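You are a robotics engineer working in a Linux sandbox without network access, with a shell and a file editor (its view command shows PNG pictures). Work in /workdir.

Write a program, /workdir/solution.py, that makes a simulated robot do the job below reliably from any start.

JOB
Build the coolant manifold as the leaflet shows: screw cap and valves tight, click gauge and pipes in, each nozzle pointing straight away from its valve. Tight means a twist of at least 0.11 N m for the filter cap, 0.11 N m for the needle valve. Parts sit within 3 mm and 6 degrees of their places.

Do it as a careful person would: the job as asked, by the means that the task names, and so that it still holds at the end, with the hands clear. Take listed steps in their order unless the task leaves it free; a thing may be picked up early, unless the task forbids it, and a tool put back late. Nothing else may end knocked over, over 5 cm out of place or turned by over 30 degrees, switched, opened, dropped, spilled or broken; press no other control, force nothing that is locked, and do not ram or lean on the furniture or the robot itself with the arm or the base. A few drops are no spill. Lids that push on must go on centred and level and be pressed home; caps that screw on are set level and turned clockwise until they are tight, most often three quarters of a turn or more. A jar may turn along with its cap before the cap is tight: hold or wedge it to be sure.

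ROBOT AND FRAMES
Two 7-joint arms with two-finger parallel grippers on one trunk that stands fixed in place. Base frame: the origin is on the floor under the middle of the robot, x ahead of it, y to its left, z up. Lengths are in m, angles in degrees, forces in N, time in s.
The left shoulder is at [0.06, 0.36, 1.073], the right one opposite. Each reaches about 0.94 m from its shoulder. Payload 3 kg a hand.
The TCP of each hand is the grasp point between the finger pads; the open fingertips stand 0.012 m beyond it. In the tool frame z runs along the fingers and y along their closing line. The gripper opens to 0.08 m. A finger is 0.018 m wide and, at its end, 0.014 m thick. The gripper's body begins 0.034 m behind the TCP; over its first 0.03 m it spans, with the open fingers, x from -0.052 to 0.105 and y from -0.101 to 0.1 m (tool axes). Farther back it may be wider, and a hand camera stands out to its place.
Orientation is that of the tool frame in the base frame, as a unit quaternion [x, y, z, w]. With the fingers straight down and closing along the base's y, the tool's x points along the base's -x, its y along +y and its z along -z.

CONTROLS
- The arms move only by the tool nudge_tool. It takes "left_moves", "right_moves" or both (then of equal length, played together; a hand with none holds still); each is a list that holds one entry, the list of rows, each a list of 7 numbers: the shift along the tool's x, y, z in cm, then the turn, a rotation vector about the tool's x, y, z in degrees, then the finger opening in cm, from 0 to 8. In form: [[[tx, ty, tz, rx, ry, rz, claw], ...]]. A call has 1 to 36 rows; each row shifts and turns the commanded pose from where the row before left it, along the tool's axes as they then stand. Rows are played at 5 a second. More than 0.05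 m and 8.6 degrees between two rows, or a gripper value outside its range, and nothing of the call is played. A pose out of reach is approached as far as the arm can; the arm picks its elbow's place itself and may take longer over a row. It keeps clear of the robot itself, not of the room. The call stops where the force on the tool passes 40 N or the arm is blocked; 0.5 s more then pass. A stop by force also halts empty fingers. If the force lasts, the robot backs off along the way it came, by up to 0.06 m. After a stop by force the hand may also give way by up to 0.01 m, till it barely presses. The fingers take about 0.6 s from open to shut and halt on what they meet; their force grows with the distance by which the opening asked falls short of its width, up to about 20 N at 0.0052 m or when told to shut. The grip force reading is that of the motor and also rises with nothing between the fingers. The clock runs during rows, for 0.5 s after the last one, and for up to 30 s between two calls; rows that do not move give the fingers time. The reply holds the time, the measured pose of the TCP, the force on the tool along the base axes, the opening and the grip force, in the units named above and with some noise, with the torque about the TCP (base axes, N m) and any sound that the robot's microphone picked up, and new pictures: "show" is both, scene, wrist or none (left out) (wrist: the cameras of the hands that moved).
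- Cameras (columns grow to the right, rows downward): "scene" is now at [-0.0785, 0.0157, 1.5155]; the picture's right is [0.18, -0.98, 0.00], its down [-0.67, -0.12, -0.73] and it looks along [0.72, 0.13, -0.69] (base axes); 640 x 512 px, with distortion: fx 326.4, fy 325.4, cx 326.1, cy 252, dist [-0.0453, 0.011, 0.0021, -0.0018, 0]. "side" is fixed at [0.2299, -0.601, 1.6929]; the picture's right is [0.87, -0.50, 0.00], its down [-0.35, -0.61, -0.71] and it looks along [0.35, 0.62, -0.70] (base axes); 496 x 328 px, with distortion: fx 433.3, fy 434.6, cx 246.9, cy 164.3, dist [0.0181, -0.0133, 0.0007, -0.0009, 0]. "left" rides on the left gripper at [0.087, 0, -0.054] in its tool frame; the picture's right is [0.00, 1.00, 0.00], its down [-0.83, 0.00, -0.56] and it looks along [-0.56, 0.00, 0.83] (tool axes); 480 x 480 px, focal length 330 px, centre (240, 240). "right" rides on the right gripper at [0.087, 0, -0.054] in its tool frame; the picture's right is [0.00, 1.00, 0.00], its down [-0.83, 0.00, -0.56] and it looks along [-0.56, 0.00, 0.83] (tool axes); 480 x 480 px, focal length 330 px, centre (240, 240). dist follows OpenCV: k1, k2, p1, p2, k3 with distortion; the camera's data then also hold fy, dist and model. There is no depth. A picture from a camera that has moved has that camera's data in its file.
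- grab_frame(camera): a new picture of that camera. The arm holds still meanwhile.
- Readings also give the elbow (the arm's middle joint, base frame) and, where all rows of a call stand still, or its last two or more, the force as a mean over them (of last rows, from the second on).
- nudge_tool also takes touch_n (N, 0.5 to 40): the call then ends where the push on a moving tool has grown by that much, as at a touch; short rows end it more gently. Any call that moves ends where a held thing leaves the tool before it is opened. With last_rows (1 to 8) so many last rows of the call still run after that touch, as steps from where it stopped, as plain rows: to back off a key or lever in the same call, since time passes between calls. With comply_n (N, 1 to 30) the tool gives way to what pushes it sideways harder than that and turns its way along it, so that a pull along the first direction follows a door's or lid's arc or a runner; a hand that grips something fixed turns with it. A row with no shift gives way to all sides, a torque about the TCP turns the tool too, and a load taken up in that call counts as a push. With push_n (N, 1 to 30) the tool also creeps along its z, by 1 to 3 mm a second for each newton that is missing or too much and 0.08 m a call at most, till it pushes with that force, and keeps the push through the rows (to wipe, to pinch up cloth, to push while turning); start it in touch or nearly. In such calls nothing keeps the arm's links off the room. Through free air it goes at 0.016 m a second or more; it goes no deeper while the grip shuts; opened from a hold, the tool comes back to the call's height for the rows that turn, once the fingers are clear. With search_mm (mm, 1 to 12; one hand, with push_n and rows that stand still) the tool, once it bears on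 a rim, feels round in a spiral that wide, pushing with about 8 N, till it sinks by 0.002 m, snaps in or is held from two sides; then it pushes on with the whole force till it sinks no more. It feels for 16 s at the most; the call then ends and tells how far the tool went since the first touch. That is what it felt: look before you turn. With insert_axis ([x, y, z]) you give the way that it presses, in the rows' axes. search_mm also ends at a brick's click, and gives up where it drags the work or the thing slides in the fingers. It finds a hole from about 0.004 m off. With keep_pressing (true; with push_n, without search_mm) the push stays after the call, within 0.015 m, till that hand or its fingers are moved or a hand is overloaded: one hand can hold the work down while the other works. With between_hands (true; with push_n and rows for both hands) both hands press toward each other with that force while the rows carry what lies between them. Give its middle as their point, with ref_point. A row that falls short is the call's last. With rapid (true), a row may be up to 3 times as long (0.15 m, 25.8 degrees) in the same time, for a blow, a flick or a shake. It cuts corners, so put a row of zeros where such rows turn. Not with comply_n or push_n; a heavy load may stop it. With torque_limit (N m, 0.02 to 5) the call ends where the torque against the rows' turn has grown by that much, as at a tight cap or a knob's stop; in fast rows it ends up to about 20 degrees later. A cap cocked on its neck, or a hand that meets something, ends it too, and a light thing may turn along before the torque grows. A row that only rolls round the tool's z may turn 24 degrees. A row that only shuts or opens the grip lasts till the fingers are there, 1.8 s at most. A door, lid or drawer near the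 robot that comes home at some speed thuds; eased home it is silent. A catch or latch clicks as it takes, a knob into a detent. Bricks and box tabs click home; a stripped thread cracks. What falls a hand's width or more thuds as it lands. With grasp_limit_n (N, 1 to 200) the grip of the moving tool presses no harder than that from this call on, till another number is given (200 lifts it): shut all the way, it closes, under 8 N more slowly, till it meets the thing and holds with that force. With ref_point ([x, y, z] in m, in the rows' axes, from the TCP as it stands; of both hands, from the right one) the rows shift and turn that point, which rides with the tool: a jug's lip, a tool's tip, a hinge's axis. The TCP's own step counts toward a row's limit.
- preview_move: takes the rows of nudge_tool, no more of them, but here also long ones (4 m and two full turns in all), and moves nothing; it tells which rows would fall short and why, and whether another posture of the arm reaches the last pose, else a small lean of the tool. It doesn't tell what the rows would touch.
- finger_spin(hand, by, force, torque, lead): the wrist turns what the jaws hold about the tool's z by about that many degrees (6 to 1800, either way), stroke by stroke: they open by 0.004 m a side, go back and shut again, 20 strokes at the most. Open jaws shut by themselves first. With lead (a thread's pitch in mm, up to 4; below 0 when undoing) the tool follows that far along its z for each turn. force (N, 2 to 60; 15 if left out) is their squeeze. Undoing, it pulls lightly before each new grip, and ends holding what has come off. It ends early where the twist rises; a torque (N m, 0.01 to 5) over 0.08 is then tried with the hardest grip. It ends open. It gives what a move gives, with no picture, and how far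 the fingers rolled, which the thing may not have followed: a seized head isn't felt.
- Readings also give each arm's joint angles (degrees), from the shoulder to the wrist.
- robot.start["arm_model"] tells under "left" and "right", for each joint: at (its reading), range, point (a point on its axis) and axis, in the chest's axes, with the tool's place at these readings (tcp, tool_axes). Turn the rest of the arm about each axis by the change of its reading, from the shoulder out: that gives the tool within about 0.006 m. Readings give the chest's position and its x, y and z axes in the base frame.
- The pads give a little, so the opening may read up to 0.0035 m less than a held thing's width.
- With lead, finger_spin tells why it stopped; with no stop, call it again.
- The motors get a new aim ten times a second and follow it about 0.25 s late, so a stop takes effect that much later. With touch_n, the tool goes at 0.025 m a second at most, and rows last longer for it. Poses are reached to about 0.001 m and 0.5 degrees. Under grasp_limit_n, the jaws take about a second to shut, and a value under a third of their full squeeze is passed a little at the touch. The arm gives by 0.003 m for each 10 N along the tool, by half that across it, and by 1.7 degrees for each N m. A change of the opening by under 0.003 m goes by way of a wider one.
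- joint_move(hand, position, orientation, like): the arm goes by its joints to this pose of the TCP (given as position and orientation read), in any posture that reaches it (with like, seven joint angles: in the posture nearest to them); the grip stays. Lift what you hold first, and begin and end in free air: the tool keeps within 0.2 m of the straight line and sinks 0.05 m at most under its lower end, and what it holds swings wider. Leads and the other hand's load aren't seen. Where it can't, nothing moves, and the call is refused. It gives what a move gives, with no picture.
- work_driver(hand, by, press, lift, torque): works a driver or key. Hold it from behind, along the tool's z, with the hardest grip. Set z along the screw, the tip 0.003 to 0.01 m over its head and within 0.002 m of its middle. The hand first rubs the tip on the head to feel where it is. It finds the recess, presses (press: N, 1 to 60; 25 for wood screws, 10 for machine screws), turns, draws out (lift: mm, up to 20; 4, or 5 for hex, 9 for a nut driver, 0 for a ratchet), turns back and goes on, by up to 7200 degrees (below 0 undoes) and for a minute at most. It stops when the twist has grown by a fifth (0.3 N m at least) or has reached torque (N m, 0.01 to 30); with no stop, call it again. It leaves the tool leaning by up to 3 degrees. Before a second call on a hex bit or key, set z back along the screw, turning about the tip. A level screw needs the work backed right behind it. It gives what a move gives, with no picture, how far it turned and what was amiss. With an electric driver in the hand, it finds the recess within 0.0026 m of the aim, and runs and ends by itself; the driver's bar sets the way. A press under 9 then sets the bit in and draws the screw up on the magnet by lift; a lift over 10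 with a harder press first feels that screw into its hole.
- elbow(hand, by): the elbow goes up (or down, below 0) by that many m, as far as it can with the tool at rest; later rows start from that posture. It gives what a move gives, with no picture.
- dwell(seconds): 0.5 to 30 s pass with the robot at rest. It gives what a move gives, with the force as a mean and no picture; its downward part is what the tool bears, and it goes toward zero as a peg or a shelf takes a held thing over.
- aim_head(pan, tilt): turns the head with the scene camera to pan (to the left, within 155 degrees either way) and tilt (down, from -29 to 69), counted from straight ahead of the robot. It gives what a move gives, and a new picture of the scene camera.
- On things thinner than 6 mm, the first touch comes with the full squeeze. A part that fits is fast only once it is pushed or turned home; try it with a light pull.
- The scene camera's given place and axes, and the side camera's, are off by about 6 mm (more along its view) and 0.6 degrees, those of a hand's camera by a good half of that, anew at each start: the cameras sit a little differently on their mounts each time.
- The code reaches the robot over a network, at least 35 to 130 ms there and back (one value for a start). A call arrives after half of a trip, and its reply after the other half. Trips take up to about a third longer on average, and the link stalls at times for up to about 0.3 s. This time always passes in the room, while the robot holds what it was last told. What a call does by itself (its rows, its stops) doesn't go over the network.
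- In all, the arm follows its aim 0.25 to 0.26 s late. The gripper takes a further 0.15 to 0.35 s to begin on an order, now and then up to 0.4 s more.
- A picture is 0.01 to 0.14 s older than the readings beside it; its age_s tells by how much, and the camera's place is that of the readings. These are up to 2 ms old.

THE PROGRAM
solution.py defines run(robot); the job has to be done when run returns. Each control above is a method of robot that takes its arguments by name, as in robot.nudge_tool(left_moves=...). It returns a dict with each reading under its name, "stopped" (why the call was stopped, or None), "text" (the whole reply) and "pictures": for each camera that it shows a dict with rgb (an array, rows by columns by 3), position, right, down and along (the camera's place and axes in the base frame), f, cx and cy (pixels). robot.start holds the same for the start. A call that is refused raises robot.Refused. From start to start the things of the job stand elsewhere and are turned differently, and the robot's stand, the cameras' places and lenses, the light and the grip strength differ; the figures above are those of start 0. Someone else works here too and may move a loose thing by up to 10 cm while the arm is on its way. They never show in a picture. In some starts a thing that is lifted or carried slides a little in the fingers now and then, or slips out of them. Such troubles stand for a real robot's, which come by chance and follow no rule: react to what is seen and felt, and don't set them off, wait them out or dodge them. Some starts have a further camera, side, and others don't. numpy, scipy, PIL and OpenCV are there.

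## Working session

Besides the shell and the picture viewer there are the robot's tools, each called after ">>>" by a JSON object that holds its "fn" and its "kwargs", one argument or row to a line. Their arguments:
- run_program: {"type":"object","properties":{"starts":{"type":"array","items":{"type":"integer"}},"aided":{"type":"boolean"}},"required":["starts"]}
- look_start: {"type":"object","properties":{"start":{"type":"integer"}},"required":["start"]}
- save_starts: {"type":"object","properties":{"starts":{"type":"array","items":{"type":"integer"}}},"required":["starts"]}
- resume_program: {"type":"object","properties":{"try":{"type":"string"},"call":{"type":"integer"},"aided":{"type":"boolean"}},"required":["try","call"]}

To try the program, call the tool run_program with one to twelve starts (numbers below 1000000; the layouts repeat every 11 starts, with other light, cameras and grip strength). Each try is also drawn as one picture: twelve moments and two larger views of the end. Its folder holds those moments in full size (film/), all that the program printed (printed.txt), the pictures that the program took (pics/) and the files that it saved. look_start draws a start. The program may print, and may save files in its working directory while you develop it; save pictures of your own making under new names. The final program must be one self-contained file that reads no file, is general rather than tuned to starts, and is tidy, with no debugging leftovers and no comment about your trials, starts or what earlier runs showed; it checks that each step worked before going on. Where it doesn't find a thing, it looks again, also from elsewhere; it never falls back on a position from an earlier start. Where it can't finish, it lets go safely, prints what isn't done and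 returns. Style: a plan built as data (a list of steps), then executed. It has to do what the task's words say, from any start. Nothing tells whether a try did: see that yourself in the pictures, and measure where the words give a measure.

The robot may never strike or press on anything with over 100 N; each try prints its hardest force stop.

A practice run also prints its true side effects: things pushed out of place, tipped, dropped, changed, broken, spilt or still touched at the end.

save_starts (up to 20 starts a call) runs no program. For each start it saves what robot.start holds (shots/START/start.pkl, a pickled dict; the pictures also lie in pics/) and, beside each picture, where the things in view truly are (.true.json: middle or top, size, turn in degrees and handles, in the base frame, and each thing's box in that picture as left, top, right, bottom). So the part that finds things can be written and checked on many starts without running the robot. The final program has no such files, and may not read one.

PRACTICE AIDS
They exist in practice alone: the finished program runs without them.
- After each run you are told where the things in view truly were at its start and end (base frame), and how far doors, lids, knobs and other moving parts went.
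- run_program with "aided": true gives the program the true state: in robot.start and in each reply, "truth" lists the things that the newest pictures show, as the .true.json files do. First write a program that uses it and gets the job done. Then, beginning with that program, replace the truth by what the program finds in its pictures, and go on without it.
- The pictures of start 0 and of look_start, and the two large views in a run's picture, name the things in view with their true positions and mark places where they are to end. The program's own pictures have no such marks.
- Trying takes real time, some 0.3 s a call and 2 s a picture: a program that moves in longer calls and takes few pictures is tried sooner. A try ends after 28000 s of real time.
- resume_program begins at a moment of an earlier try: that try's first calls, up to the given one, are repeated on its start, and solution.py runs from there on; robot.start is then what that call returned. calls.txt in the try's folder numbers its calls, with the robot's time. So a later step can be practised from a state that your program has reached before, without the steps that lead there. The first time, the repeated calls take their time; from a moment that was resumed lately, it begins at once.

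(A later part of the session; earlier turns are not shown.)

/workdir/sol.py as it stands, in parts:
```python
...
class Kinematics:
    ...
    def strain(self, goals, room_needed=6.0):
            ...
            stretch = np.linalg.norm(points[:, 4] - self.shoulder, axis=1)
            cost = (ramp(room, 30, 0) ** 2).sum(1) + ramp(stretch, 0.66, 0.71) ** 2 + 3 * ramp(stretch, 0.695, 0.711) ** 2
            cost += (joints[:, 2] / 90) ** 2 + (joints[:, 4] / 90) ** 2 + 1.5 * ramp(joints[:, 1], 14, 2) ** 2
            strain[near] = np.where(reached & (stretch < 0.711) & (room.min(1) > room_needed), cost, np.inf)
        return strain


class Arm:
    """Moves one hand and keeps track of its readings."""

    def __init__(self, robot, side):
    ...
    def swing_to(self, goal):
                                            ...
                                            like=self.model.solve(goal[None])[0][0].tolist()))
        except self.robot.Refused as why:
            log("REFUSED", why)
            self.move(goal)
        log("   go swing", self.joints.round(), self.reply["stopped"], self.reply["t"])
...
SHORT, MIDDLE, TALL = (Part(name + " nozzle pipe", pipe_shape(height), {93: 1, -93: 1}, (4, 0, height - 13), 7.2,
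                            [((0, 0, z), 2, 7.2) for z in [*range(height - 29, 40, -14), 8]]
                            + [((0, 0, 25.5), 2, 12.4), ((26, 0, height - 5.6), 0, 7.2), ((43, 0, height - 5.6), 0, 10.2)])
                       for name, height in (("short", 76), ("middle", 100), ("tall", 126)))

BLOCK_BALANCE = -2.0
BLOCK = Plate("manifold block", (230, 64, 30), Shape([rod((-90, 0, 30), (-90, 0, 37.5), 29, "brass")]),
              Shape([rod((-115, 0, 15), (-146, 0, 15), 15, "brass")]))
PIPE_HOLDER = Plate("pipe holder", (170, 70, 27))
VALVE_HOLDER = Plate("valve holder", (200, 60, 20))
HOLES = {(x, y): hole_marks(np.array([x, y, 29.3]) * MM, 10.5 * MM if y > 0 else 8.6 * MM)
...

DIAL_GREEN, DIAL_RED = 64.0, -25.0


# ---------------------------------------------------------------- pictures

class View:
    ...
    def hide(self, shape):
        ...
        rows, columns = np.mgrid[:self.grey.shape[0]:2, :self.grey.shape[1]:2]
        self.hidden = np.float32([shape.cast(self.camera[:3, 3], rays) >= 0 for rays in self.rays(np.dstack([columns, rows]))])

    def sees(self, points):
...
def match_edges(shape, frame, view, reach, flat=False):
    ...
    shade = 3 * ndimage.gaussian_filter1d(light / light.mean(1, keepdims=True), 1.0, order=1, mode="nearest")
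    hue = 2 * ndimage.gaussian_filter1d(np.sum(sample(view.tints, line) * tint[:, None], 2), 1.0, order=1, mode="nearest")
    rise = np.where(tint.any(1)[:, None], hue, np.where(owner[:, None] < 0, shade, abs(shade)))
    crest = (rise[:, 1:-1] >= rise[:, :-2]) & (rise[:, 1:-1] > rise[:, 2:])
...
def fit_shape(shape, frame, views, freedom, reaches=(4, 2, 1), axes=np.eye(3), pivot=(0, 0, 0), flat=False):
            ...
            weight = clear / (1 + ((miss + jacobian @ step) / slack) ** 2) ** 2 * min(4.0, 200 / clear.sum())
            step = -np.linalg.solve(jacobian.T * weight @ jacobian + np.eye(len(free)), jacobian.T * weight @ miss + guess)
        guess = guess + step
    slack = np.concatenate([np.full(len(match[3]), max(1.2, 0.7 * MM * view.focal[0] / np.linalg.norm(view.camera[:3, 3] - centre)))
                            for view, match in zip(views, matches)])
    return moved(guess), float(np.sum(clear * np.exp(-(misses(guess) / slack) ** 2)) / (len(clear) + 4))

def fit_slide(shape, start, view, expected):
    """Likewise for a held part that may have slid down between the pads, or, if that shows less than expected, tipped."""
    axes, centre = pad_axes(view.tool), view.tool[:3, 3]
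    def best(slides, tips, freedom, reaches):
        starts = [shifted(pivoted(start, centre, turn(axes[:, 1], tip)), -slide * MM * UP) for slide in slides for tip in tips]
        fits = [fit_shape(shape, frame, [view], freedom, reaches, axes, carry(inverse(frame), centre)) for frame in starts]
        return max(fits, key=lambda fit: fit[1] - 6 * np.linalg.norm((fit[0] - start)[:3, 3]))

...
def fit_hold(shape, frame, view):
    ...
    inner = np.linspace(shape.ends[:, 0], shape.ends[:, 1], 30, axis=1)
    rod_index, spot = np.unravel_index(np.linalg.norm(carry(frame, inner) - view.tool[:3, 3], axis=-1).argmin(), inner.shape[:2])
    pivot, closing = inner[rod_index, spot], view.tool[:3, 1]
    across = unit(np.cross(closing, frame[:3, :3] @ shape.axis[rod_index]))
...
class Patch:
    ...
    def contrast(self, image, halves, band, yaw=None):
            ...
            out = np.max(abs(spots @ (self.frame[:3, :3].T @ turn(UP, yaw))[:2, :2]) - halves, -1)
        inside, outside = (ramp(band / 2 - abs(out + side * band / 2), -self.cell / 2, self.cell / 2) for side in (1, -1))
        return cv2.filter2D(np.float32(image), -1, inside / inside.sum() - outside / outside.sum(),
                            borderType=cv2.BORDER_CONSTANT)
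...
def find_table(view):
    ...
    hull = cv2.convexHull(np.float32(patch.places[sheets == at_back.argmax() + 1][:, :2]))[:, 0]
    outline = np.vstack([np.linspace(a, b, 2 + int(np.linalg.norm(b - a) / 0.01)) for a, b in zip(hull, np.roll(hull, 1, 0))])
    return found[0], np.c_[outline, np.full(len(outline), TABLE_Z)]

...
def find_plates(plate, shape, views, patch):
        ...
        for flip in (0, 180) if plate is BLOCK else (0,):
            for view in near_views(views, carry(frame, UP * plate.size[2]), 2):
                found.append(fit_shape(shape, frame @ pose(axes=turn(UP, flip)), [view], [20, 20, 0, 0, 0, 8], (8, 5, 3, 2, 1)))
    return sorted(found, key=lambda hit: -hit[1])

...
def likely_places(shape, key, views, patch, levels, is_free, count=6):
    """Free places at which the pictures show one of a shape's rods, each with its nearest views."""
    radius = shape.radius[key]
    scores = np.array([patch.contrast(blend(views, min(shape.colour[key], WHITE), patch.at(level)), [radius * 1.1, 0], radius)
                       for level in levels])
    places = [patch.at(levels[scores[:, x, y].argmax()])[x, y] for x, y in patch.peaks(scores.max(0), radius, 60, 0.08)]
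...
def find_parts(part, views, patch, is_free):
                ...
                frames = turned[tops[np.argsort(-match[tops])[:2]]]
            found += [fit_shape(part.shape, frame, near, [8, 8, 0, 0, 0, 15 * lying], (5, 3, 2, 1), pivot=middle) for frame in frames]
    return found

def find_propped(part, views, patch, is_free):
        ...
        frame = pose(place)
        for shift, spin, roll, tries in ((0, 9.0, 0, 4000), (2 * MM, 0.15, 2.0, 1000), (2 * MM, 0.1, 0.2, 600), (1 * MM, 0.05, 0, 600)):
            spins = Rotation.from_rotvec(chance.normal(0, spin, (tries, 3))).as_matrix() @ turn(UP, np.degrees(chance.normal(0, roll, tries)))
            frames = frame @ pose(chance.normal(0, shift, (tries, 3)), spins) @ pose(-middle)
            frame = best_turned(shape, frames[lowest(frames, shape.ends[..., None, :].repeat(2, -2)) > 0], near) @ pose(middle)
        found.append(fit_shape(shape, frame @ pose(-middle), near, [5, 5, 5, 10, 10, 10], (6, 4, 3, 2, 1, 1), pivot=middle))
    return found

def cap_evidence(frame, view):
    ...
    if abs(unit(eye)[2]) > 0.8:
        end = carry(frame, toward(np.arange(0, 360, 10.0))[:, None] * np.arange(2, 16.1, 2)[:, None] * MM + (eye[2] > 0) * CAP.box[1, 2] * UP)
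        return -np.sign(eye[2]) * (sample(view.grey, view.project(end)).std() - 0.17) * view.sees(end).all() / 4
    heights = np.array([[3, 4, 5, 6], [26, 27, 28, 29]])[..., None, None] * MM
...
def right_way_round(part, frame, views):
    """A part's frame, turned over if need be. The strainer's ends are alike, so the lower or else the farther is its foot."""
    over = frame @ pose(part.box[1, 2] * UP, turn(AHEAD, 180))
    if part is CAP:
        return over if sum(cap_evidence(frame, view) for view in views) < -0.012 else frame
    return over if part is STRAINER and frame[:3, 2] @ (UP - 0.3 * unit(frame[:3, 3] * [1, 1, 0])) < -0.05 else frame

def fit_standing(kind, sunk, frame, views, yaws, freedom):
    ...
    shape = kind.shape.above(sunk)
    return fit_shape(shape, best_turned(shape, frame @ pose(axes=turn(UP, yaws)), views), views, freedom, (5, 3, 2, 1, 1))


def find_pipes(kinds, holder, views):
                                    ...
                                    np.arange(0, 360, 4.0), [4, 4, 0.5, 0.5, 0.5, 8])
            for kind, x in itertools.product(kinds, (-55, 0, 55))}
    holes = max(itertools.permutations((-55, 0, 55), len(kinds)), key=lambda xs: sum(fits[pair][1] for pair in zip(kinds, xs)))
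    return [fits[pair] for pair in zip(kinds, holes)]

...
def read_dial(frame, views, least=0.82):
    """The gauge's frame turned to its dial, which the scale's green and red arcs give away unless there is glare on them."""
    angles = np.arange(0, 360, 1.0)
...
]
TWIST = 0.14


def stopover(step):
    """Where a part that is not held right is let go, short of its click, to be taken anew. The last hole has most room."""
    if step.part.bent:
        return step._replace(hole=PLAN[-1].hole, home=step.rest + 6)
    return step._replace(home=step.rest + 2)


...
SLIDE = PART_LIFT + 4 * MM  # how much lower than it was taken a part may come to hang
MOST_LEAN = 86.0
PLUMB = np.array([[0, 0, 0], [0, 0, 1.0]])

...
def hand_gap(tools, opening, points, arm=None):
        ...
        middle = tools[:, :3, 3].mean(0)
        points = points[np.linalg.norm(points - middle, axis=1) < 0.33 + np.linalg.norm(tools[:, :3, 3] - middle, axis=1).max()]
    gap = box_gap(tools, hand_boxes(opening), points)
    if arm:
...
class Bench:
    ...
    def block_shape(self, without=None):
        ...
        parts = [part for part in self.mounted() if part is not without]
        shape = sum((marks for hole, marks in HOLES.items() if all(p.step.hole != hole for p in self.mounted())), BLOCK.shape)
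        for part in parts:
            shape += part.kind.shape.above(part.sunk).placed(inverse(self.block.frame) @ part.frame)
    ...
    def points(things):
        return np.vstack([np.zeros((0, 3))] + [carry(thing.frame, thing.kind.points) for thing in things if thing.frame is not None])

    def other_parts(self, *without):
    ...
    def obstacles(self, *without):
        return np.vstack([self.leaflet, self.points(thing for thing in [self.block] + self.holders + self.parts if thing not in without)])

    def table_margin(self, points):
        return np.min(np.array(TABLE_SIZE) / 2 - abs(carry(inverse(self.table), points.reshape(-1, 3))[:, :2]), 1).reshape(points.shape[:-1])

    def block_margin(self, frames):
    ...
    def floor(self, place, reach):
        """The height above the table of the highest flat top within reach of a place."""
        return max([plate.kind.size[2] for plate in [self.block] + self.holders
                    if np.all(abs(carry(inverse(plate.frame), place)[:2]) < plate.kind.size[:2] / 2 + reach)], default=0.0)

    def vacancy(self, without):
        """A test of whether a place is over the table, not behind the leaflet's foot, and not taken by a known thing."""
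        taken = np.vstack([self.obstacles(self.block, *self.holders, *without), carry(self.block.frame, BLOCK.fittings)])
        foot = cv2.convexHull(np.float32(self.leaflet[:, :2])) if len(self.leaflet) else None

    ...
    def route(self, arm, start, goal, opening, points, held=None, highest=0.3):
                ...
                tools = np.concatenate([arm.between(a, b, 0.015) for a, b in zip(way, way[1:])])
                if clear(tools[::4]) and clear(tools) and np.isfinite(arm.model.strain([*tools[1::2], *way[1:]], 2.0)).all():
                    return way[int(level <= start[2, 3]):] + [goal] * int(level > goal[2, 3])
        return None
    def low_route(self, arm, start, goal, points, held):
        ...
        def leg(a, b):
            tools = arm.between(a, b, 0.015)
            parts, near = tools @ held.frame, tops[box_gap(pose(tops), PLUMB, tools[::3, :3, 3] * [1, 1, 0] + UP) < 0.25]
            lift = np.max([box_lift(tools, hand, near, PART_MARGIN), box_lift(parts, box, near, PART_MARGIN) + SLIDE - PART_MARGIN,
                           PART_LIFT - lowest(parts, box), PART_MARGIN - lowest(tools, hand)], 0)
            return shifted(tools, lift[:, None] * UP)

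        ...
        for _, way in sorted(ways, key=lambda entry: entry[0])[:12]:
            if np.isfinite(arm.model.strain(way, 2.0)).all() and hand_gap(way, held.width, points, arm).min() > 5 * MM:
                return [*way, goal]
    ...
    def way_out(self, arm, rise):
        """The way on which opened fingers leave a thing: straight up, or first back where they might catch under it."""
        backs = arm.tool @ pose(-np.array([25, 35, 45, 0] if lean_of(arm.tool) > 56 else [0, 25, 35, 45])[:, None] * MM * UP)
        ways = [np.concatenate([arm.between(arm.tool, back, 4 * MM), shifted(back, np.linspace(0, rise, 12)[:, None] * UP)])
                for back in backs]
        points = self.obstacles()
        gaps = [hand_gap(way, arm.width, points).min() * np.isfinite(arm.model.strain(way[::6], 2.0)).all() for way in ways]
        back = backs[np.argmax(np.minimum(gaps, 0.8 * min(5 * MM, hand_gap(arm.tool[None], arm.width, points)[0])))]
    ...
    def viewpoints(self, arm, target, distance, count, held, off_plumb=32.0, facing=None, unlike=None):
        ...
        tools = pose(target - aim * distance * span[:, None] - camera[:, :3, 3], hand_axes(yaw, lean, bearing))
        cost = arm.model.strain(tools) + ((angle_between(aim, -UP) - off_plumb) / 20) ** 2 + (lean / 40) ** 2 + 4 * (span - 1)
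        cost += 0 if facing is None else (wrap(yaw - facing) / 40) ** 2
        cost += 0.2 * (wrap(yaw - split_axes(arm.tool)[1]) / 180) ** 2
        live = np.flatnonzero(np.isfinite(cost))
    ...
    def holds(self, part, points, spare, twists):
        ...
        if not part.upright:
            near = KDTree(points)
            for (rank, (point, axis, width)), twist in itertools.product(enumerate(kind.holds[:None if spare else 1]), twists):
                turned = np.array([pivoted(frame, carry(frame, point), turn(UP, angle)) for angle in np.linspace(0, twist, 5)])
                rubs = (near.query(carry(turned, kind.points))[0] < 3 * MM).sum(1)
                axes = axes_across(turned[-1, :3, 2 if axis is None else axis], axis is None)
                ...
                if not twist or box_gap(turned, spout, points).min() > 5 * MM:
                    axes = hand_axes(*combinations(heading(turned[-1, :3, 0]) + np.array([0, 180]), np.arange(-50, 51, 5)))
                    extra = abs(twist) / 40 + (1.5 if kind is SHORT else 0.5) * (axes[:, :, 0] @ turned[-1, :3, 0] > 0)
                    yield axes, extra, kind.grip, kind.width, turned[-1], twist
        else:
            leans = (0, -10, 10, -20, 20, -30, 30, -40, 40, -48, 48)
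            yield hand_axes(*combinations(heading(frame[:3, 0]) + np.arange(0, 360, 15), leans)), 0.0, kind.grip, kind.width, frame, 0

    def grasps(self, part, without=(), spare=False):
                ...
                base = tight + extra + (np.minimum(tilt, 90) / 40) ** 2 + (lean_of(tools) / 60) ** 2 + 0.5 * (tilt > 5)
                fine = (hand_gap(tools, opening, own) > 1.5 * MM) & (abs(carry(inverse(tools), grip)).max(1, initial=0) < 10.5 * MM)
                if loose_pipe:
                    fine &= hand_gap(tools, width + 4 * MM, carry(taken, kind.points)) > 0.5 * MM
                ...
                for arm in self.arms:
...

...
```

```bash
cd /workdir; cat ed.py; cp sol.py /tmp/sol_old.py; rm -rf /tmp/src_pre_tidy; cp -r src /tmp/src_pre_tidy; cat > /tmp/e2.py <<'E'
exec(open('/workdir/ed.py').read())
sub('10_arm.py',[('''            cost = (ramp(room, 30, 0) ** 2).sum(1) + ramp(stretch, 0.66, 0.71) ** 2 + 3 * ramp(stretch, 0.695, 0.711) ** 2
''','''            cost = (ramp(room, 30, 0) ** 2).sum(1)
            cost += ramp(stretch, 0.66, 0.71) ** 2 + 3 * ramp(stretch, 0.695, 0.711) ** 2
'''),
('''        except self.robot.Refused as why:
            log("REFUSED", why)
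''','''        except self.robot.Refused:
            log("REFUSED")
''')])
sub('15_shapes.py',[('''                            [((0, 0, z), 2, 7.2) for z in [*range(height - 29, 40, -14), 8]]
                            + [((0, 0, 25.5), 2, 12.4), ((26, 0, height - 5.6), 0, 7.2), ((43, 0, height - 5.6), 0, 10.2)])
''','''                            [((0, 0, z), 2, 7.2) for z in [*range(height - 29, 40, -14), 8]] + [((0, 0, 25.5), 2, 12.4)]
                            + [((26, 0, height - 5.6), 0, 7.2), ((43, 0, height - 5.6), 0, 10.2)])
'''),
('''

DIAL_GREEN, DIAL_RED = 64.0, -25.0
''',''),
('''BLOCK_BALANCE = -2.0
''','''DIAL_GREEN, DIAL_RED = 64.0, -25.0  # the middles of the arcs on the gauge's scale
BLOCK_BALANCE = -2.0  # where the block balances, in mm along it
''')])
sub('20_view.py',[('''        self.hidden = np.float32([shape.cast(self.camera[:3, 3], rays) >= 0 for rays in self.rays(np.dstack([columns, rows]))])
''','''        rays = self.rays(np.dstack([columns, rows]))
        self.hidden = np.float32([shape.cast(self.camera[:3, 3], row) >= 0 for row in rays])
'''),
('''    hue = 2 * ndimage.gaussian_filter1d(np.sum(sample(view.tints, line) * tint[:, None], 2), 1.0, order=1, mode="nearest")
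''','''    colour = np.sum(sample(view.tints, line) * tint[:, None], 2)
    hue = 2 * ndimage.gaussian_filter1d(colour, 1.0, order=1, mode="nearest")
'''),
('''            step = -np.linalg.solve(jacobian.T * weight @ jacobian + np.eye(len(free)), jacobian.T * weight @ miss + guess)
''','''            weighted = jacobian.T * weight
            step = -np.linalg.solve(weighted @ jacobian + np.eye(len(free)), weighted @ miss + guess)
'''),
('''    slack = np.concatenate([np.full(len(match[3]), max(1.2, 0.7 * MM * view.focal[0] / np.linalg.norm(view.camera[:3, 3] - centre)))
                            for view, match in zip(views, matches)])
''','''    slacks = [max(1.2, 0.7 * MM * view.focal[0] / np.linalg.norm(view.camera[:3, 3] - centre)) for view in views]
    slack = np.repeat(slacks, [len(match[3]) for match in matches])
'''),
('''"""Likewise for a held part that may have slid down between the pads, or, if that shows less than expected, tipped."""''',
 '''"""Likewise for a held part that may have slid down between the pads or, if that fits badly, tipped."""'''),
('''        starts = [shifted(pivoted(start, centre, turn(axes[:, 1], tip)), -slide * MM * UP) for slide in slides for tip in tips]
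        fits = [fit_shape(shape, frame, [view], freedom, reaches, axes, carry(inverse(frame), centre)) for frame in starts]
''','''        fits = []
        for slide, tip in itertools.product(slides, tips):
            guess = shifted(pivoted(start, centre, turn(axes[:, 1], tip)), -slide * MM * UP)
            fits.append(fit_shape(shape, guess, [view], freedom, reaches, axes, carry(inverse(guess), centre)))
'''),
('''    rod_index, spot = np.unravel_index(np.linalg.norm(carry(frame, inner) - view.tool[:3, 3], axis=-1).argmin(), inner.shape[:2])
''','''    distances = np.linalg.norm(carry(frame, inner) - view.tool[:3, 3], axis=-1)
    rod_index, spot = np.unravel_index(distances.argmin(), distances.shape)
'''),
('''        inside, outside = (ramp(band / 2 - abs(out + side * band / 2), -self.cell / 2, self.cell / 2) for side in (1, -1))
''','''        inside, outside = (ramp(band - abs(2 * out + side * band), -self.cell, self.cell) for side in (1, -1))
'''),
('''    outline = np.vstack([np.linspace(a, b, 2 + int(np.linalg.norm(b - a) / 0.01)) for a, b in zip(hull, np.roll(hull, 1, 0))])
''','''    sides = zip(hull, np.roll(hull, 1, 0))
    outline = np.vstack([np.linspace(a, b, 2 + int(np.linalg.norm(b - a) / 0.01)) for a, b in sides])
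'''),
('''            for view in near_views(views, carry(frame, UP * plate.size[2]), 2):
                found.append(fit_shape(shape, frame @ pose(axes=turn(UP, flip)), [view], [20, 20, 0, 0, 0, 8], (8, 5, 3, 2, 1)))
''','''            guess = frame @ pose(axes=turn(UP, flip))
            for view in near_views(views, carry(frame, UP * plate.size[2]), 2):
                found.append(fit_shape(shape, guess, [view], [20, 20, 0, 0, 0, 8], (8, 5, 3, 2, 1)))
'''),
('''    radius = shape.radius[key]
    scores = np.array([patch.contrast(blend(views, min(shape.colour[key], WHITE), patch.at(level)), [radius * 1.1, 0], radius)
''','''    radius, colour = shape.radius[key], min(shape.colour[key], WHITE)
    scores = np.array([patch.contrast(blend(views, colour, patch.at(level)), [radius * 1.1, 0], radius)
'''),
('''            found += [fit_shape(part.shape, frame, near, [8, 8, 0, 0, 0, 15 * lying], (5, 3, 2, 1), pivot=middle) for frame in frames]
''','''            freedom = [8, 8, 0, 0, 0, 15 * lying]
            found += [fit_shape(part.shape, frame, near, freedom, (5, 3, 2, 1), pivot=middle) for frame in frames]
'''),
('''        for shift, spin, roll, tries in ((0, 9.0, 0, 4000), (2 * MM, 0.15, 2.0, 1000), (2 * MM, 0.1, 0.2, 600), (1 * MM, 0.05, 0, 600)):
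            spins = Rotation.from_rotvec(chance.normal(0, spin, (tries, 3))).as_matrix() @ turn(UP, np.degrees(chance.normal(0, roll, tries)))
            frames = frame @ pose(chance.normal(0, shift, (tries, 3)), spins) @ pose(-middle)
            frame = best_turned(shape, frames[lowest(frames, shape.ends[..., None, :].repeat(2, -2)) > 0], near) @ pose(middle)
        found.append(fit_shape(shape, frame @ pose(-middle), near, [5, 5, 5, 10, 10, 10], (6, 4, 3, 2, 1, 1), pivot=middle))
''','''        for shift, spin, roll, tries in ((0, 9, 0, 4000), (2, 0.15, 2, 1000), (2, 0.1, 0.2, 600), (1, 0.05, 0, 600)):
            spins = Rotation.from_rotvec(chance.normal(0, spin, (tries, 3))).as_matrix()
            spins = spins @ turn(UP, np.degrees(chance.normal(0, roll, tries)))
            frames = frame @ pose(chance.normal(0, shift * MM, (tries, 3)), spins) @ pose(-middle)
            above_table = lowest(frames, shape.ends[..., None, :].repeat(2, -2)) > 0
            frame = best_turned(shape, frames[above_table], near) @ pose(middle)
        frame = frame @ pose(-middle)
        found.append(fit_shape(shape, frame, near, [5, 5, 5, 10, 10, 10], (6, 4, 3, 2, 1, 1), pivot=middle))
'''),
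('''        end = carry(frame, toward(np.arange(0, 360, 10.0))[:, None] * np.arange(2, 16.1, 2)[:, None] * MM + (eye[2] > 0) * CAP.box[1, 2] * UP)
''','''        disc = toward(np.arange(0, 360, 10.0))[:, None] * np.arange(2, 16.1, 2)[:, None] * MM
        end = carry(frame, disc + (eye[2] > 0) * CAP.box[1, 2] * UP)
'''),
('''    """A part's frame, turned over if need be. The strainer's ends are alike, so the lower or else the farther is its foot."""
''','''    """A part's frame, turned over if need be.

    The strainer's ends are alike, so the lower or else the farther one counts as its foot.
    """
'''),
('''    return fit_shape(shape, best_turned(shape, frame @ pose(axes=turn(UP, yaws)), views), views, freedom, (5, 3, 2, 1, 1))
''','''    guess = best_turned(shape, frame @ pose(axes=turn(UP, yaws)), views)
    return fit_shape(shape, guess, views, freedom, (5, 3, 2, 1, 1))
'''),
('''    holes = max(itertools.permutations((-55, 0, 55), len(kinds)), key=lambda xs: sum(fits[pair][1] for pair in zip(kinds, xs)))
''','''    holes = max(itertools.permutations(HOLDER_HOLES, len(kinds)),
                key=lambda xs: sum(fits[pair][1] for pair in zip(kinds, xs)))
'''),
('itertools.product(kinds, (-55, 0, 55))','itertools.product(kinds, HOLDER_HOLES)'),
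('''"""The gauge's frame turned to its dial, which the scale's green and red arcs give away unless there is glare on them."""''',
 '''"""The gauge's frame turned to its dial, which the green and red arcs give away unless glare hides them."""''')])
sub('15_shapes.py',[('''VALVE_HOLDER = ''','''HOLDER_HOLES = (-55, 0, 55)
VALVE_HOLDER = ''')])
sub('25_plan.py',[('''    """Where a part that is not held right is let go, short of its click, to be taken anew. The last hole has most room."""
''','''    """Where a part that is not held right is let go, short of its click, to be taken anew.

    For a pipe that is the last hole, which has most room round it.
    """
'''),('TWIST = 0.14\n','TWIST = 0.14  # N m\n')])
sub('30_bench.py',[('''        points = points[np.linalg.norm(points - middle, axis=1) < 0.33 + np.linalg.norm(tools[:, :3, 3] - middle, axis=1).max()]
''','''        reach = 0.33 + np.linalg.norm(tools[:, :3, 3] - middle, axis=1).max()
        points = points[np.linalg.norm(points - middle, axis=1) < reach]
'''),
('''        shape = sum((marks for hole, marks in HOLES.items() if all(p.step.hole != hole for p in self.mounted())), BLOCK.shape)
''','''        filled = [part.step.hole for part in self.mounted()]
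        shape = sum((marks for hole, marks in HOLES.items() if hole not in filled), BLOCK.shape)
'''),
('''        return np.vstack([np.zeros((0, 3))] + [carry(thing.frame, thing.kind.points) for thing in things if thing.frame is not None])
''','''        known = [thing for thing in things if thing.frame is not None]
        return np.vstack([np.zeros((0, 3))] + [carry(thing.frame, thing.kind.points) for thing in known])
'''),
('''        return np.vstack([self.leaflet, self.points(thing for thing in [self.block] + self.holders + self.parts if thing not in without)])
''','''        things = [self.block] + self.holders + self.parts
        return np.vstack([self.leaflet, self.points(thing for thing in things if thing not in without)])
'''),
('''        return np.min(np.array(TABLE_SIZE) / 2 - abs(carry(inverse(self.table), points.reshape(-1, 3))[:, :2]), 1).reshape(points.shape[:-1])
''','''        on_table = carry(inverse(self.table), points.reshape(-1, 3))[:, :2]
        return np.min(np.array(TABLE_SIZE) / 2 - abs(on_table), 1).reshape(points.shape[:-1])
'''),
('''        return max([plate.kind.size[2] for plate in [self.block] + self.holders
                    if np.all(abs(carry(inverse(plate.frame), place)[:2]) < plate.kind.size[:2] / 2 + reach)], default=0.0)
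''','''        plates = [plate for plate in [self.block] + self.holders
                  if np.all(abs(carry(inverse(plate.frame), place)[:2]) < plate.kind.size[:2] / 2 + reach)]
        return max((plate.kind.size[2] for plate in plates), default=0.0)
'''),
('''"""A test of whether a place is over the table, not behind the leaflet's foot, and not taken by a known thing."""''',
 '''"""A test of whether a place is over the table, not behind the leaflet, and not taken by a known thing."""'''),
('''        taken = np.vstack([self.obstacles(self.block, *self.holders, *without), carry(self.block.frame, BLOCK.fittings)])
''','''        fittings = carry(self.block.frame, BLOCK.fittings)
        taken = np.vstack([self.obstacles(self.block, *self.holders, *without), fittings])
'''),
('''                if clear(tools[::4]) and clear(tools) and np.isfinite(arm.model.strain([*tools[1::2], *way[1:]], 2.0)).all():
''','''                if clear(tools[::4]) and clear(tools) and arm.model.passes([*tools[1::2], *way[1:]]):
'''),
('''            parts, near = tools @ held.frame, tops[box_gap(pose(tops), PLUMB, tools[::3, :3, 3] * [1, 1, 0] + UP) < 0.25]
            lift = np.max([box_lift(tools, hand, near, PART_MARGIN), box_lift(parts, box, near, PART_MARGIN) + SLIDE - PART_MARGIN,
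                           PART_LIFT - lowest(parts, box), PART_MARGIN - lowest(tools, hand)], 0)
''','''            parts = tools @ held.frame
            near = tops[box_gap(pose(tops), PLUMB, tools[::3, :3, 3] * [1, 1, 0] + UP) < 0.25]
            lift = np.max([box_lift(tools, hand, near, PART_MARGIN), PART_MARGIN - lowest(tools, hand),
                           box_lift(parts, box, near, PART_MARGIN) + SLIDE - PART_MARGIN,
                           PART_LIFT - lowest(parts, box)], 0)
'''),
('''np.isfinite(arm.model.strain(way, 2.0)).all() and''','''arm.model.passes(way) and'''),
('''        backs = arm.tool @ pose(-np.array([25, 35, 45, 0] if lean_of(arm.tool) > 56 else [0, 25, 35, 45])[:, None] * MM * UP)
        ways = [np.concatenate([arm.between(arm.tool, back, 4 * MM), shifted(back, np.linspace(0, rise, 12)[:, None] * UP)])
                for back in backs]
''','''        depths = np.array([25, 35, 45, 0] if lean_of(arm.tool) > 56 else [0, 25, 35, 45])
        backs, rises = arm.tool @ pose(-depths[:, None] * MM * UP), np.linspace(0, rise, 12)[:, None] * UP
        ways = [np.concatenate([arm.between(arm.tool, back, 4 * MM), shifted(back, rises)]) for back in backs]
'''),
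('''np.isfinite(arm.model.strain(way[::6], 2.0)).all() for''','''arm.model.passes(way[::6]) for'''),
('''        cost = arm.model.strain(tools) + ((angle_between(aim, -UP) - off_plumb) / 20) ** 2 + (lean / 40) ** 2 + 4 * (span - 1)
''','''        cost = arm.model.strain(tools) + ((angle_between(aim, -UP) - off_plumb) / 20) ** 2
        cost += (lean / 40) ** 2 + 4 * (span - 1)
'''),
('''            near = KDTree(points)
            for (rank, (point, axis, width)), twist in itertools.product(enumerate(kind.holds[:None if spare else 1]), twists):
                turned = np.array([pivoted(frame, carry(frame, point), turn(UP, angle)) for angle in np.linspace(0, twist, 5)])
''','''            near, holds = KDTree(points), kind.holds if spare else kind.holds[:1]
            for (rank, (point, axis, width)), twist in itertools.product(enumerate(holds), twists):
                spins = turn(UP, np.linspace(0, twist, 5))
                turned = np.array([pivoted(frame, carry(frame, point), spin) for spin in spins])
'''),
('''                    axes = hand_axes(*combinations(heading(turned[-1, :3, 0]) + np.array([0, 180]), np.arange(-50, 51, 5)))
                    extra = abs(twist) / 40 + (1.5 if kind is SHORT else 0.5) * (axes[:, :, 0] @ turned[-1, :3, 0] > 0)
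''','''                    nozzle = turned[-1, :3, 0]
                    axes = hand_axes(*combinations(heading(nozzle) + np.array([0, 180]), np.arange(-50, 51, 5)))
                    hides_foot = axes[:, :, 0] @ nozzle > 0
                    extra = abs(twist) / 40 + (1.5 if kind is SHORT else 0.5) * hides_foot
'''),
('''            yield hand_axes(*combinations(heading(frame[:3, 0]) + np.arange(0, 360, 15), leans)), 0.0, kind.grip, kind.width, frame, 0
''','''            axes = hand_axes(*combinations(heading(frame[:3, 0]) + np.arange(0, 360, 15), leans))
            yield axes, 0.0, kind.grip, kind.width, frame, 0
'''),
('''                fine = (hand_gap(tools, opening, own) > 1.5 * MM) & (abs(carry(inverse(tools), grip)).max(1, initial=0) < 10.5 * MM)
''','''                fine = hand_gap(tools, opening, own) > 1.5 * MM
                fine &= abs(carry(inverse(tools), grip)).max(1, initial=0) < 10.5 * MM
'''),
('''                    for cost, tool in zip(base + self.rate(arm, tools, opening, points, 0.045, min(2.5 * MM, play / 2)), tools):
                        if np.isfinite(cost):
                            in_hand = between_pads(inverse(tool) @ taken, kind) if part.upright else inverse(tool) @ taken
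                            found.append(Grasp(cost, arm, tool, in_hand, width, opening, part.upright))
''','''                    costs = base + self.rate(arm, tools, opening, points, HOVER, min(2.5 * MM, play / 2))
                    for cost, tool in zip(costs[np.isfinite(costs)], tools[np.isfinite(costs)]):
                        in_hand = between_pads(inverse(tool) @ taken, kind) if part.upright else inverse(tool) @ taken
                        found.append(Grasp(cost, arm, tool, in_hand, width, opening, part.upright))
'''),
('''            plans += [(grasp.cost + best, grasp) for grasp, best in zip(own, cost.reshape(len(own), -1).min(1)) if np.isfinite(best)]
''','''            least = cost.reshape(len(own), -1).min(1)
            plans += [(grasp.cost + best, grasp) for grasp, best in zip(own, least) if np.isfinite(best)]
'''),
('''"""A few places on the table with room round them, from which the arms get to the step's hole; the best first."""''',
 '''"""A few places with room round them, from which the arms get to the step's hole; the best first."""'''),
('''        return [arm for arm in self.arms if list(self.bare_places(part, step, [arm], bringer)) and (not part.kind.bent or np.isfinite(
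            self.put_costs(arm, part, raising_hold(part.kind), part.kind.width, self.seat_frames(step, True)).min()))]
''','''        arms = [arm for arm in self.arms if list(self.bare_places(part, step, [arm], bringer))]
        if not part.kind.bent:
            return arms
        hold, frames = raising_hold(part.kind), self.seat_frames(step, True)
        return [arm for arm in arms if np.isfinite(self.put_costs(arm, part, hold, part.kind.width, frames).min())]
'''),
('''"""Where to lay a held part, as flat as its hold allows and turned so that it can be raised from there; or None."""''',
 '''"""Where to lay a held part, as flat as its hold allows and turned so that it can be raised; or None."""'''),
('''        fall = body[..., 2].mean(1) - bottom + 0.03 * abs((tools @ held.frame)[:, 2, 2]) + 0.1 * MM * np.hypot(lean, aside)
''','''        fall = body[..., 2].mean(1) - bottom + 0.03 * abs((tools @ held.frame)[:, 2, 2])
        fall += 0.1 * MM * np.hypot(lean, aside)
'''),
('''            onward = pose(carry(frames, kind.holds[0][0]) * [1, 1, 0] + (TABLE_Z + 0.03) * UP, hand_axes(heading(-frames[:, :3, 2]), 24))
''','''            grips = carry(frames, kind.holds[0][0]) * [1, 1, 0] + (TABLE_Z + 0.03) * UP
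            onward = pose(grips, hand_axes(heading(-frames[:, :3, 2]), 24))
'''),
('''kind.width + 0.016, points, 0.045)''','''kind.width + 0.016, points, HOVER)'''),
('''            level = np.maximum(spot[:, 2] - TABLE_Z - 6 * MM, 1.5 * MM) if part.kind.bent else 1.5 * MM + self.floor(part.middle, 0.0)
''','''            if part.kind.bent:
                level = np.maximum(spot[:, 2] - TABLE_Z - 6 * MM, 1.5 * MM)
            else:
                level = 1.5 * MM + self.floor(part.middle, 0.0)
'''),
('''            for share, things in ((0, np.vstack([points, own])), (0.25, points), (0.5, points), (0.75, points), (1, points)):
                live = np.isfinite(cost)
                there = shifted(tools[live], share * 0.06 * way)
                cost[live] += self.rate(arm, there, opening, things, 0.0) / 4 if share else self.rate(arm, there, opening, things, 0.045)
''','''            live = np.isfinite(cost)
            cost[live] += self.rate(arm, tools[live], opening, np.vstack([points, own]), HOVER)
            for share in (0.25, 0.5, 0.75, 1):
                live = np.isfinite(cost)
                cost[live] += self.rate(arm, shifted(tools[live], share * 0.06 * way), opening, points, 0.0) / 4
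'''),
('''            total += 30 * ramp(box_gap(frames, BLOCK.box, carry(clear_of.frame, clear_of.kind.points)), 0.12, 0.02)[:, None]
''','''            total += 30 * ramp(box_gap(frames, BLOCK.box, self.points([clear_of])), 0.12, 0.02)[:, None]
'''),
('''"""Grasps across the block at a frame: the tool poses on the block, and each arm's costs added to those given."""''',
 '''"""Grasps across the block at a frame: the tool poses on it, and each arm's costs added to those given."""'''),
('''        base = (lean / 40) ** 2 + (tilt / 8) ** 2 + (z - 19) / 20 + abs(x - BLOCK_BALANCE) / (40 if len(tilts) > 1 else 6)
''','''        base = (lean / 40) ** 2 + (tilt / 8) ** 2 + (z - 19) / 20
        base += abs(x - BLOCK_BALANCE) / (40 if len(tilts) > 1 else 6)
'''),
('''                    way = self.route(arm, start, goal, BLOCK.size[1], points, held, min(0.3, (best - own.min()) / RISE_COST))
''','''                    highest = min(0.3, (best - own.min()) / RISE_COST)
                    way = self.route(arm, start, goal, BLOCK.size[1], points, held, highest)
'''),
('''                        plan = Grasp(best, arm, self.block.frame @ tool, held.frame, BLOCK.size[1], OPEN, True), frame @ tool, served
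''','''                        grasp = Grasp(best, arm, self.block.frame @ tool, held.frame, BLOCK.size[1], OPEN, True)
                        plan = grasp, frame @ tool, served
'''),
('''            for index, aside in itertools.product(np.argsort(cost)[:min(8, np.isfinite(cost).sum())], (0, -25, 25, -50, 50)):
                tool = self.block.frame @ tools[index]
                shifts = toward(arm.model.bearing(self.block.frame[:3, 3]) + 180 + aside) * np.arange(0, 0.091, 0.01)[:, None]
''','''            easiest = np.argsort(cost)[:min(8, np.isfinite(cost).sum())]
            inward = arm.model.bearing(self.block.frame[:3, 3]) + 180
            for index, aside in itertools.product(easiest, (0, -25, 25, -50, 50)):
                tool = self.block.frame @ tools[index]
                shifts = toward(inward + aside) * np.arange(0, 0.091, 0.01)[:, None]
'''),
('''                    best = (gain, (Grasp(cost[index], arm, tool, inverse(tools[index]), BLOCK.size[1], OPEN, False), hands[last]))
''','''                    grasp = Grasp(cost[index], arm, tool, inverse(tools[index]), BLOCK.size[1], OPEN, False)
                    best = (gain, (grasp, hands[last]))
'''),
('''    return np.where((distance > 0.36) & (distance < 0.765), 1.5 * ramp(distance, 0.68, 0.765) ** 2 + ramp(distance, 0.5, 0.36), np.inf)
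''','''    cost = 1.5 * ramp(distance, 0.68, 0.765) ** 2 + ramp(distance, 0.5, 0.36)
    return np.where((distance > 0.36) & (distance < 0.765), cost, np.inf)
'''),
('''MOST_LEAN = 86.0
''','''HOVER = 45 * MM
MOST_LEAN = 86.0
''')])
cut('30_bench.py','    def block_costs(','    def block_goals(','''    def pipe_costs(self, frames, step, grasps, tall):
        """For frames of the block: the cost of bringing a pipe to its hole from the best of the grasps."""
        others = np.vstack([carry(seat(s, s.home), s.part.points) for s in PLAN[:PLAN.index(step)]] + [BLOCK.points])
        distinct = {(grasp.arm, *grasp.frame.ravel().round(2)): grasp for grasp in grasps[::-1]}
        grasps = sorted(distinct.values(), key=lambda grasp: grasp.cost)
        sure = grasps[0].sure
        seats = [seat(step, step.home)] if sure else seat(stopover(step), step.rest + 6, np.arange(0, 360, 30.0))
        tools = np.array([frame @ inverse(grasp.frame) for grasp in grasps for frame in seats])
        fits = (hand_gap(tools, step.part.width + 7 * MM, others) > 3 * MM) & (lean_of(tools) < MOST_LEAN)
        fits &= lowest(shifted(tools, TABLE_Z * UP), HAND) > 0
        cost = np.full(len(frames), np.inf)
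        for which in np.flatnonzero(fits)[:6 if sure else None]:
            there, grasp = frames @ tools[which], grasps[which // len(seats)]
            own = grasp.arm.model.strain(there)
            fine = np.isfinite(own)
            own[fine] += grasp.arm.model.strain(shifted(there[fine], 0.05 * UP))
            own[fine] += np.where(hand_gap(there[fine], 0.02, tall, grasp.arm) > 0.025, 0, np.inf)
            cost = np.minimum(cost, 0.6 * own + grasp.cost - grasps[0].cost)
        return cost

    def round_costs(self, holes, grasps, tall):
        """Likewise for places of a round part's hole."""
        extras = [min([5.0 if grasps else 0.0] + [grasp.cost - grasps[0].cost for grasp in grasps if grasp.arm is arm])
                  for arm in self.arms]
        cost = np.min([reach_cost(arm, holes) + extra for arm, extra in zip(self.arms, extras)], 0)
        room = box_gap(pose(holes), PLUMB, tall)
        return cost + np.where(room > 0.115, ramp(room, 0.15, 0.115), np.inf)

    def block_costs(self, frames, steps):
        """For frames of the block: the cost of each of the steps to come, infinite where it can't be done."""
        loose = [part for part in self.parts if not part.step and part.frame is not None]
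        gone, costs = [self.block, *self.mounted()], []
        points = self.obstacles(*gone)
        tall = points[points[:, 2] > TABLE_Z + 0.07][::3]
        for step in steps:
            kind = step.part
            part = next((part for part in loose if part.kind is kind), None)
            loose = [other for other in loose if other is not part]
            grasps = self.grasps(part, gone) if part else []
            if kind.bent:
                if not (grasps and grasps[0].sure):
                    far = [bool(part and np.isinf(reach_cost(arm, part.middle))) for arm in self.arms]
                    grasps = [Grasp(4.0 * detour, arm, None, raising_hold(kind), None, None, False)
                              for arm, detour in zip(self.arms, far)]
                live = np.isfinite(sum(costs, np.zeros(len(frames))))
                cost = np.full(len(frames), np.inf)
                cost[live] = self.pipe_costs(frames[live], step, grasps, tall)
                gone.append(part)
            else:
                cost = self.round_costs(carry(frames, seat(step, 0)[:3, 3]), grasps, tall)
            beside = carry(frames, seat(step, 0)[:3, 3] - 0.05 * LEFT * kind.bent)
            costs.append(cost + (0.3 + 0.5 * kind.bent) * ramp(self.table_margin(beside), 0.12, 0.03))
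        return np.array(costs).T

''')
sub('10_arm.py',[('''        return strain

''','''        return strain

    def passes(self, way):
        return np.isfinite(self.strain(way, 2.0)).all()

''')])
sub('40_scout.py',[('''        arm.swing_to(pose((arm.model.shoulder + 0.60 * toward(bearing)) * [1, 1, 0] + 1.12 * UP, hand_axes(bearing - 45 * side)))
''','''        place = (arm.model.shoulder + 0.60 * toward(bearing)) * [1, 1, 0] + 1.12 * UP
        arm.swing_to(pose(place, hand_axes(bearing - 45 * side)))
'''),
('''        arm.move(*(way or [raised(arm.tool, 0.96), arm.aloft(goal, 0.55), raised(goal, 0.96), goal]), step=0.02 if self.held else 0.035, **guard)
''','''        way = way or [raised(arm.tool, 0.96), arm.aloft(goal, 0.55), raised(goal, 0.96), goal]
        arm.move(*way, step=0.02 if self.held else 0.035, **guard)
'''),
('''        arms = [self.held.arm] if self.held else [arm] if arm else [a for a in self.arms if self.sightings[a]] or self.arms
''','''        calibrated = [other for other in self.arms if self.sightings[other]]
        arms = [self.held.arm] if self.held else [arm] if arm else calibrated or self.arms
'''),
('''        seen = [sighting for sighting in (sight_block(bench.block_shape(), bench.block.frame, view) for view in views) if sighting]
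''','''        seen = list(filter(None, (sight_block(bench.block_shape(), bench.block.frame, view) for view in views)))
'''),
('''            frame, quality = fit_shape(old.kind.shape, old.frame, near_views(views, old.middle), [2, 2, 0, 0, 0, 1], (2, 1, 1))
''','''            close = near_views(views, old.middle)
            frame, quality = fit_shape(old.kind.shape, old.frame, close, [2, 2, 0, 0, 0, 1], (2, 1, 1))
'''),
('''        """Looks which pipes stand in their holder. One that doesn't show keeps its place, so that the hands stay off it."""
        pipes = [part for part in self.bench.parts if part.kind.bent and not part.step and (part.frame is None or part.sunk)]
''','''        """Looks which pipes stand in their holder. One that doesn't show keeps its place as an obstacle."""
        pipes = [part for part in self.bench.parts
                 if part.kind.bent and not part.step and (part.frame is None or part.sunk)]
'''),
('''                frame, quality = fit_shape(PIPE_HOLDER.shape, holder.frame, views, [10, 10, 0, 0, 0, 4], (12, 8, 5, 3, 2, 1))
''','''                frame, quality = fit_shape(PIPE_HOLDER.shape, holder.frame, views,
                                           [10, 10, 0, 0, 0, 4], (12, 8, 5, 3, 2, 1))
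'''),
('''                for pipe, (frame, quality) in zip(pipes, find_pipes([pipe.kind for pipe in pipes], holder.frame, views)):
''','''                fits = find_pipes([pipe.kind for pipe in pipes], holder.frame, views)
                for pipe, (frame, quality) in zip(pipes, fits):
'''),
('''        if quality > GOOD_FIT:
            part.frame = read_dial(frame, views, 0.5) if kind is GAUGE and part.upright else right_way_round(kind, frame, views)
''','''        if quality > GOOD_FIT:
            dial_shows = kind is GAUGE and part.upright
            part.frame = read_dial(frame, views, 0.5) if dial_shows else right_way_round(kind, frame, views)
''')])
sub('50_build.py',[('''HOVER = 45 * MM
HOPS = [(0, 0), (0.7, 0), (-0.7, 0), (2, 0), (-2, 0), (0.6, 1.2), (-0.6, -1.2), (3.4, 0), (-3.4, 0), (-1, 1.2), (1, -1.2),
        (5, 0), (-5, 0),''','''# The spots at which a foot is tried for its hole, in mm along the pads and across them.
HOPS = [(0, 0), (0.7, 0), (-0.7, 0), (2, 0), (-2, 0), (0.6, 1.2), (-0.6, -1.2), (3.4, 0), (-3.4, 0),
        (-1, 1.2), (1, -1.2), (5, 0), (-5, 0),'''),
('''            spin = part.frame[:3, :3] @ planned[:3, :3].T if kind.bent or not grasp.sure else swing(planned[:3, 2], part.frame[:3, 2])
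''','''            if kind.bent or not grasp.sure:
                spin = part.frame[:3, :3] @ planned[:3, :3].T
            else:
                spin = swing(planned[:3, 2], part.frame[:3, 2])
'''),
('''        in_hand = inverse(view.tool) @ (part.frame if grasp.sure else pivoted(part.frame, carry(part.frame, grip), squared))
        in_hand = between_pads(in_hand, kind) if grasp.sure else shifted(in_hand, -LEFT * carry(in_hand, grip))
''','''        if grasp.sure:
            in_hand = between_pads(inverse(view.tool) @ part.frame, kind)
        else:
            in_hand = inverse(view.tool) @ pivoted(part.frame, carry(part.frame, grip), squared)
            in_hand = shifted(in_hand, -LEFT * carry(in_hand, grip))
'''),
('''        if "snap" not in arm.heard and not -5 < self.foot() - (step.rest if for_good else step.home) < (4 if for_good else 6):
''','''        depth, slack = (step.rest, 4) if for_good else (step.home, 6)
        if "snap" not in arm.heard and not -5 < self.foot() - depth < slack:
'''),
('''            touched = self.feel(arm, shifted(above(max(step.rim - 8, step.home + 3)), shift), 7 if self.held.sure else 4, 1 * MM)
''','''            dipped = shifted(above(max(step.rim - 8, step.home + 3)), shift)
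            touched = self.feel(arm, dipped, 7 if self.held.sure else 4, 1 * MM)
'''),
('''        costs = np.array([bench.rate(arm, tools, opening, bench.obstacles(part), HOVER) + 0.5 * (arm is not self.busy) for arm in bench.arms])
''','''        costs = np.array([bench.rate(arm, tools, opening, bench.obstacles(part), HOVER) + 0.5 * (arm is not self.busy)
                          for arm in bench.arms])
'''),
('''            frame, quality = max((frame, quality), fit_standing(part.kind, part.sunk, part.frame, views, np.arange(-60, 61, 4.0), freedom),
                                 key=lambda fit: fit[1])
''','''            turned = fit_standing(part.kind, part.sunk, part.frame, views, np.arange(-60, 61, 4.0), freedom)
            frame, quality = turned if turned[1] > quality else (frame, quality)
'''),
('''        return (own or sorted(loose, key=lambda part: 9 if part.frame is None else np.linalg.norm(part.middle - hole)))[0]
''','''        loose.sort(key=lambda part: np.inf if part.frame is None else np.linalg.norm(part.middle - hole))
        return (own or loose)[0]
''')])
E
python /tmp/e2.py; sh build.sh; python final.py v
```

```text
def sub(p,pairs):
    p='/workdir/src/'+p
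    s=open(p).read()
    for a,b in pairs:
        assert s.count(a)==1,(p,a,s.count(a))
        s=s.replace(a,b)
    open(p,'w').write(s)
def cut(p,a,b,new):
    p='/workdir/src/'+p
    s=open(p).read(); i=s.index(a); j=s.index(b,i+1) if b else len(s); open(p,'w').write(s[:i]+new+s[j:])
2399 lines; 0 over 120
```

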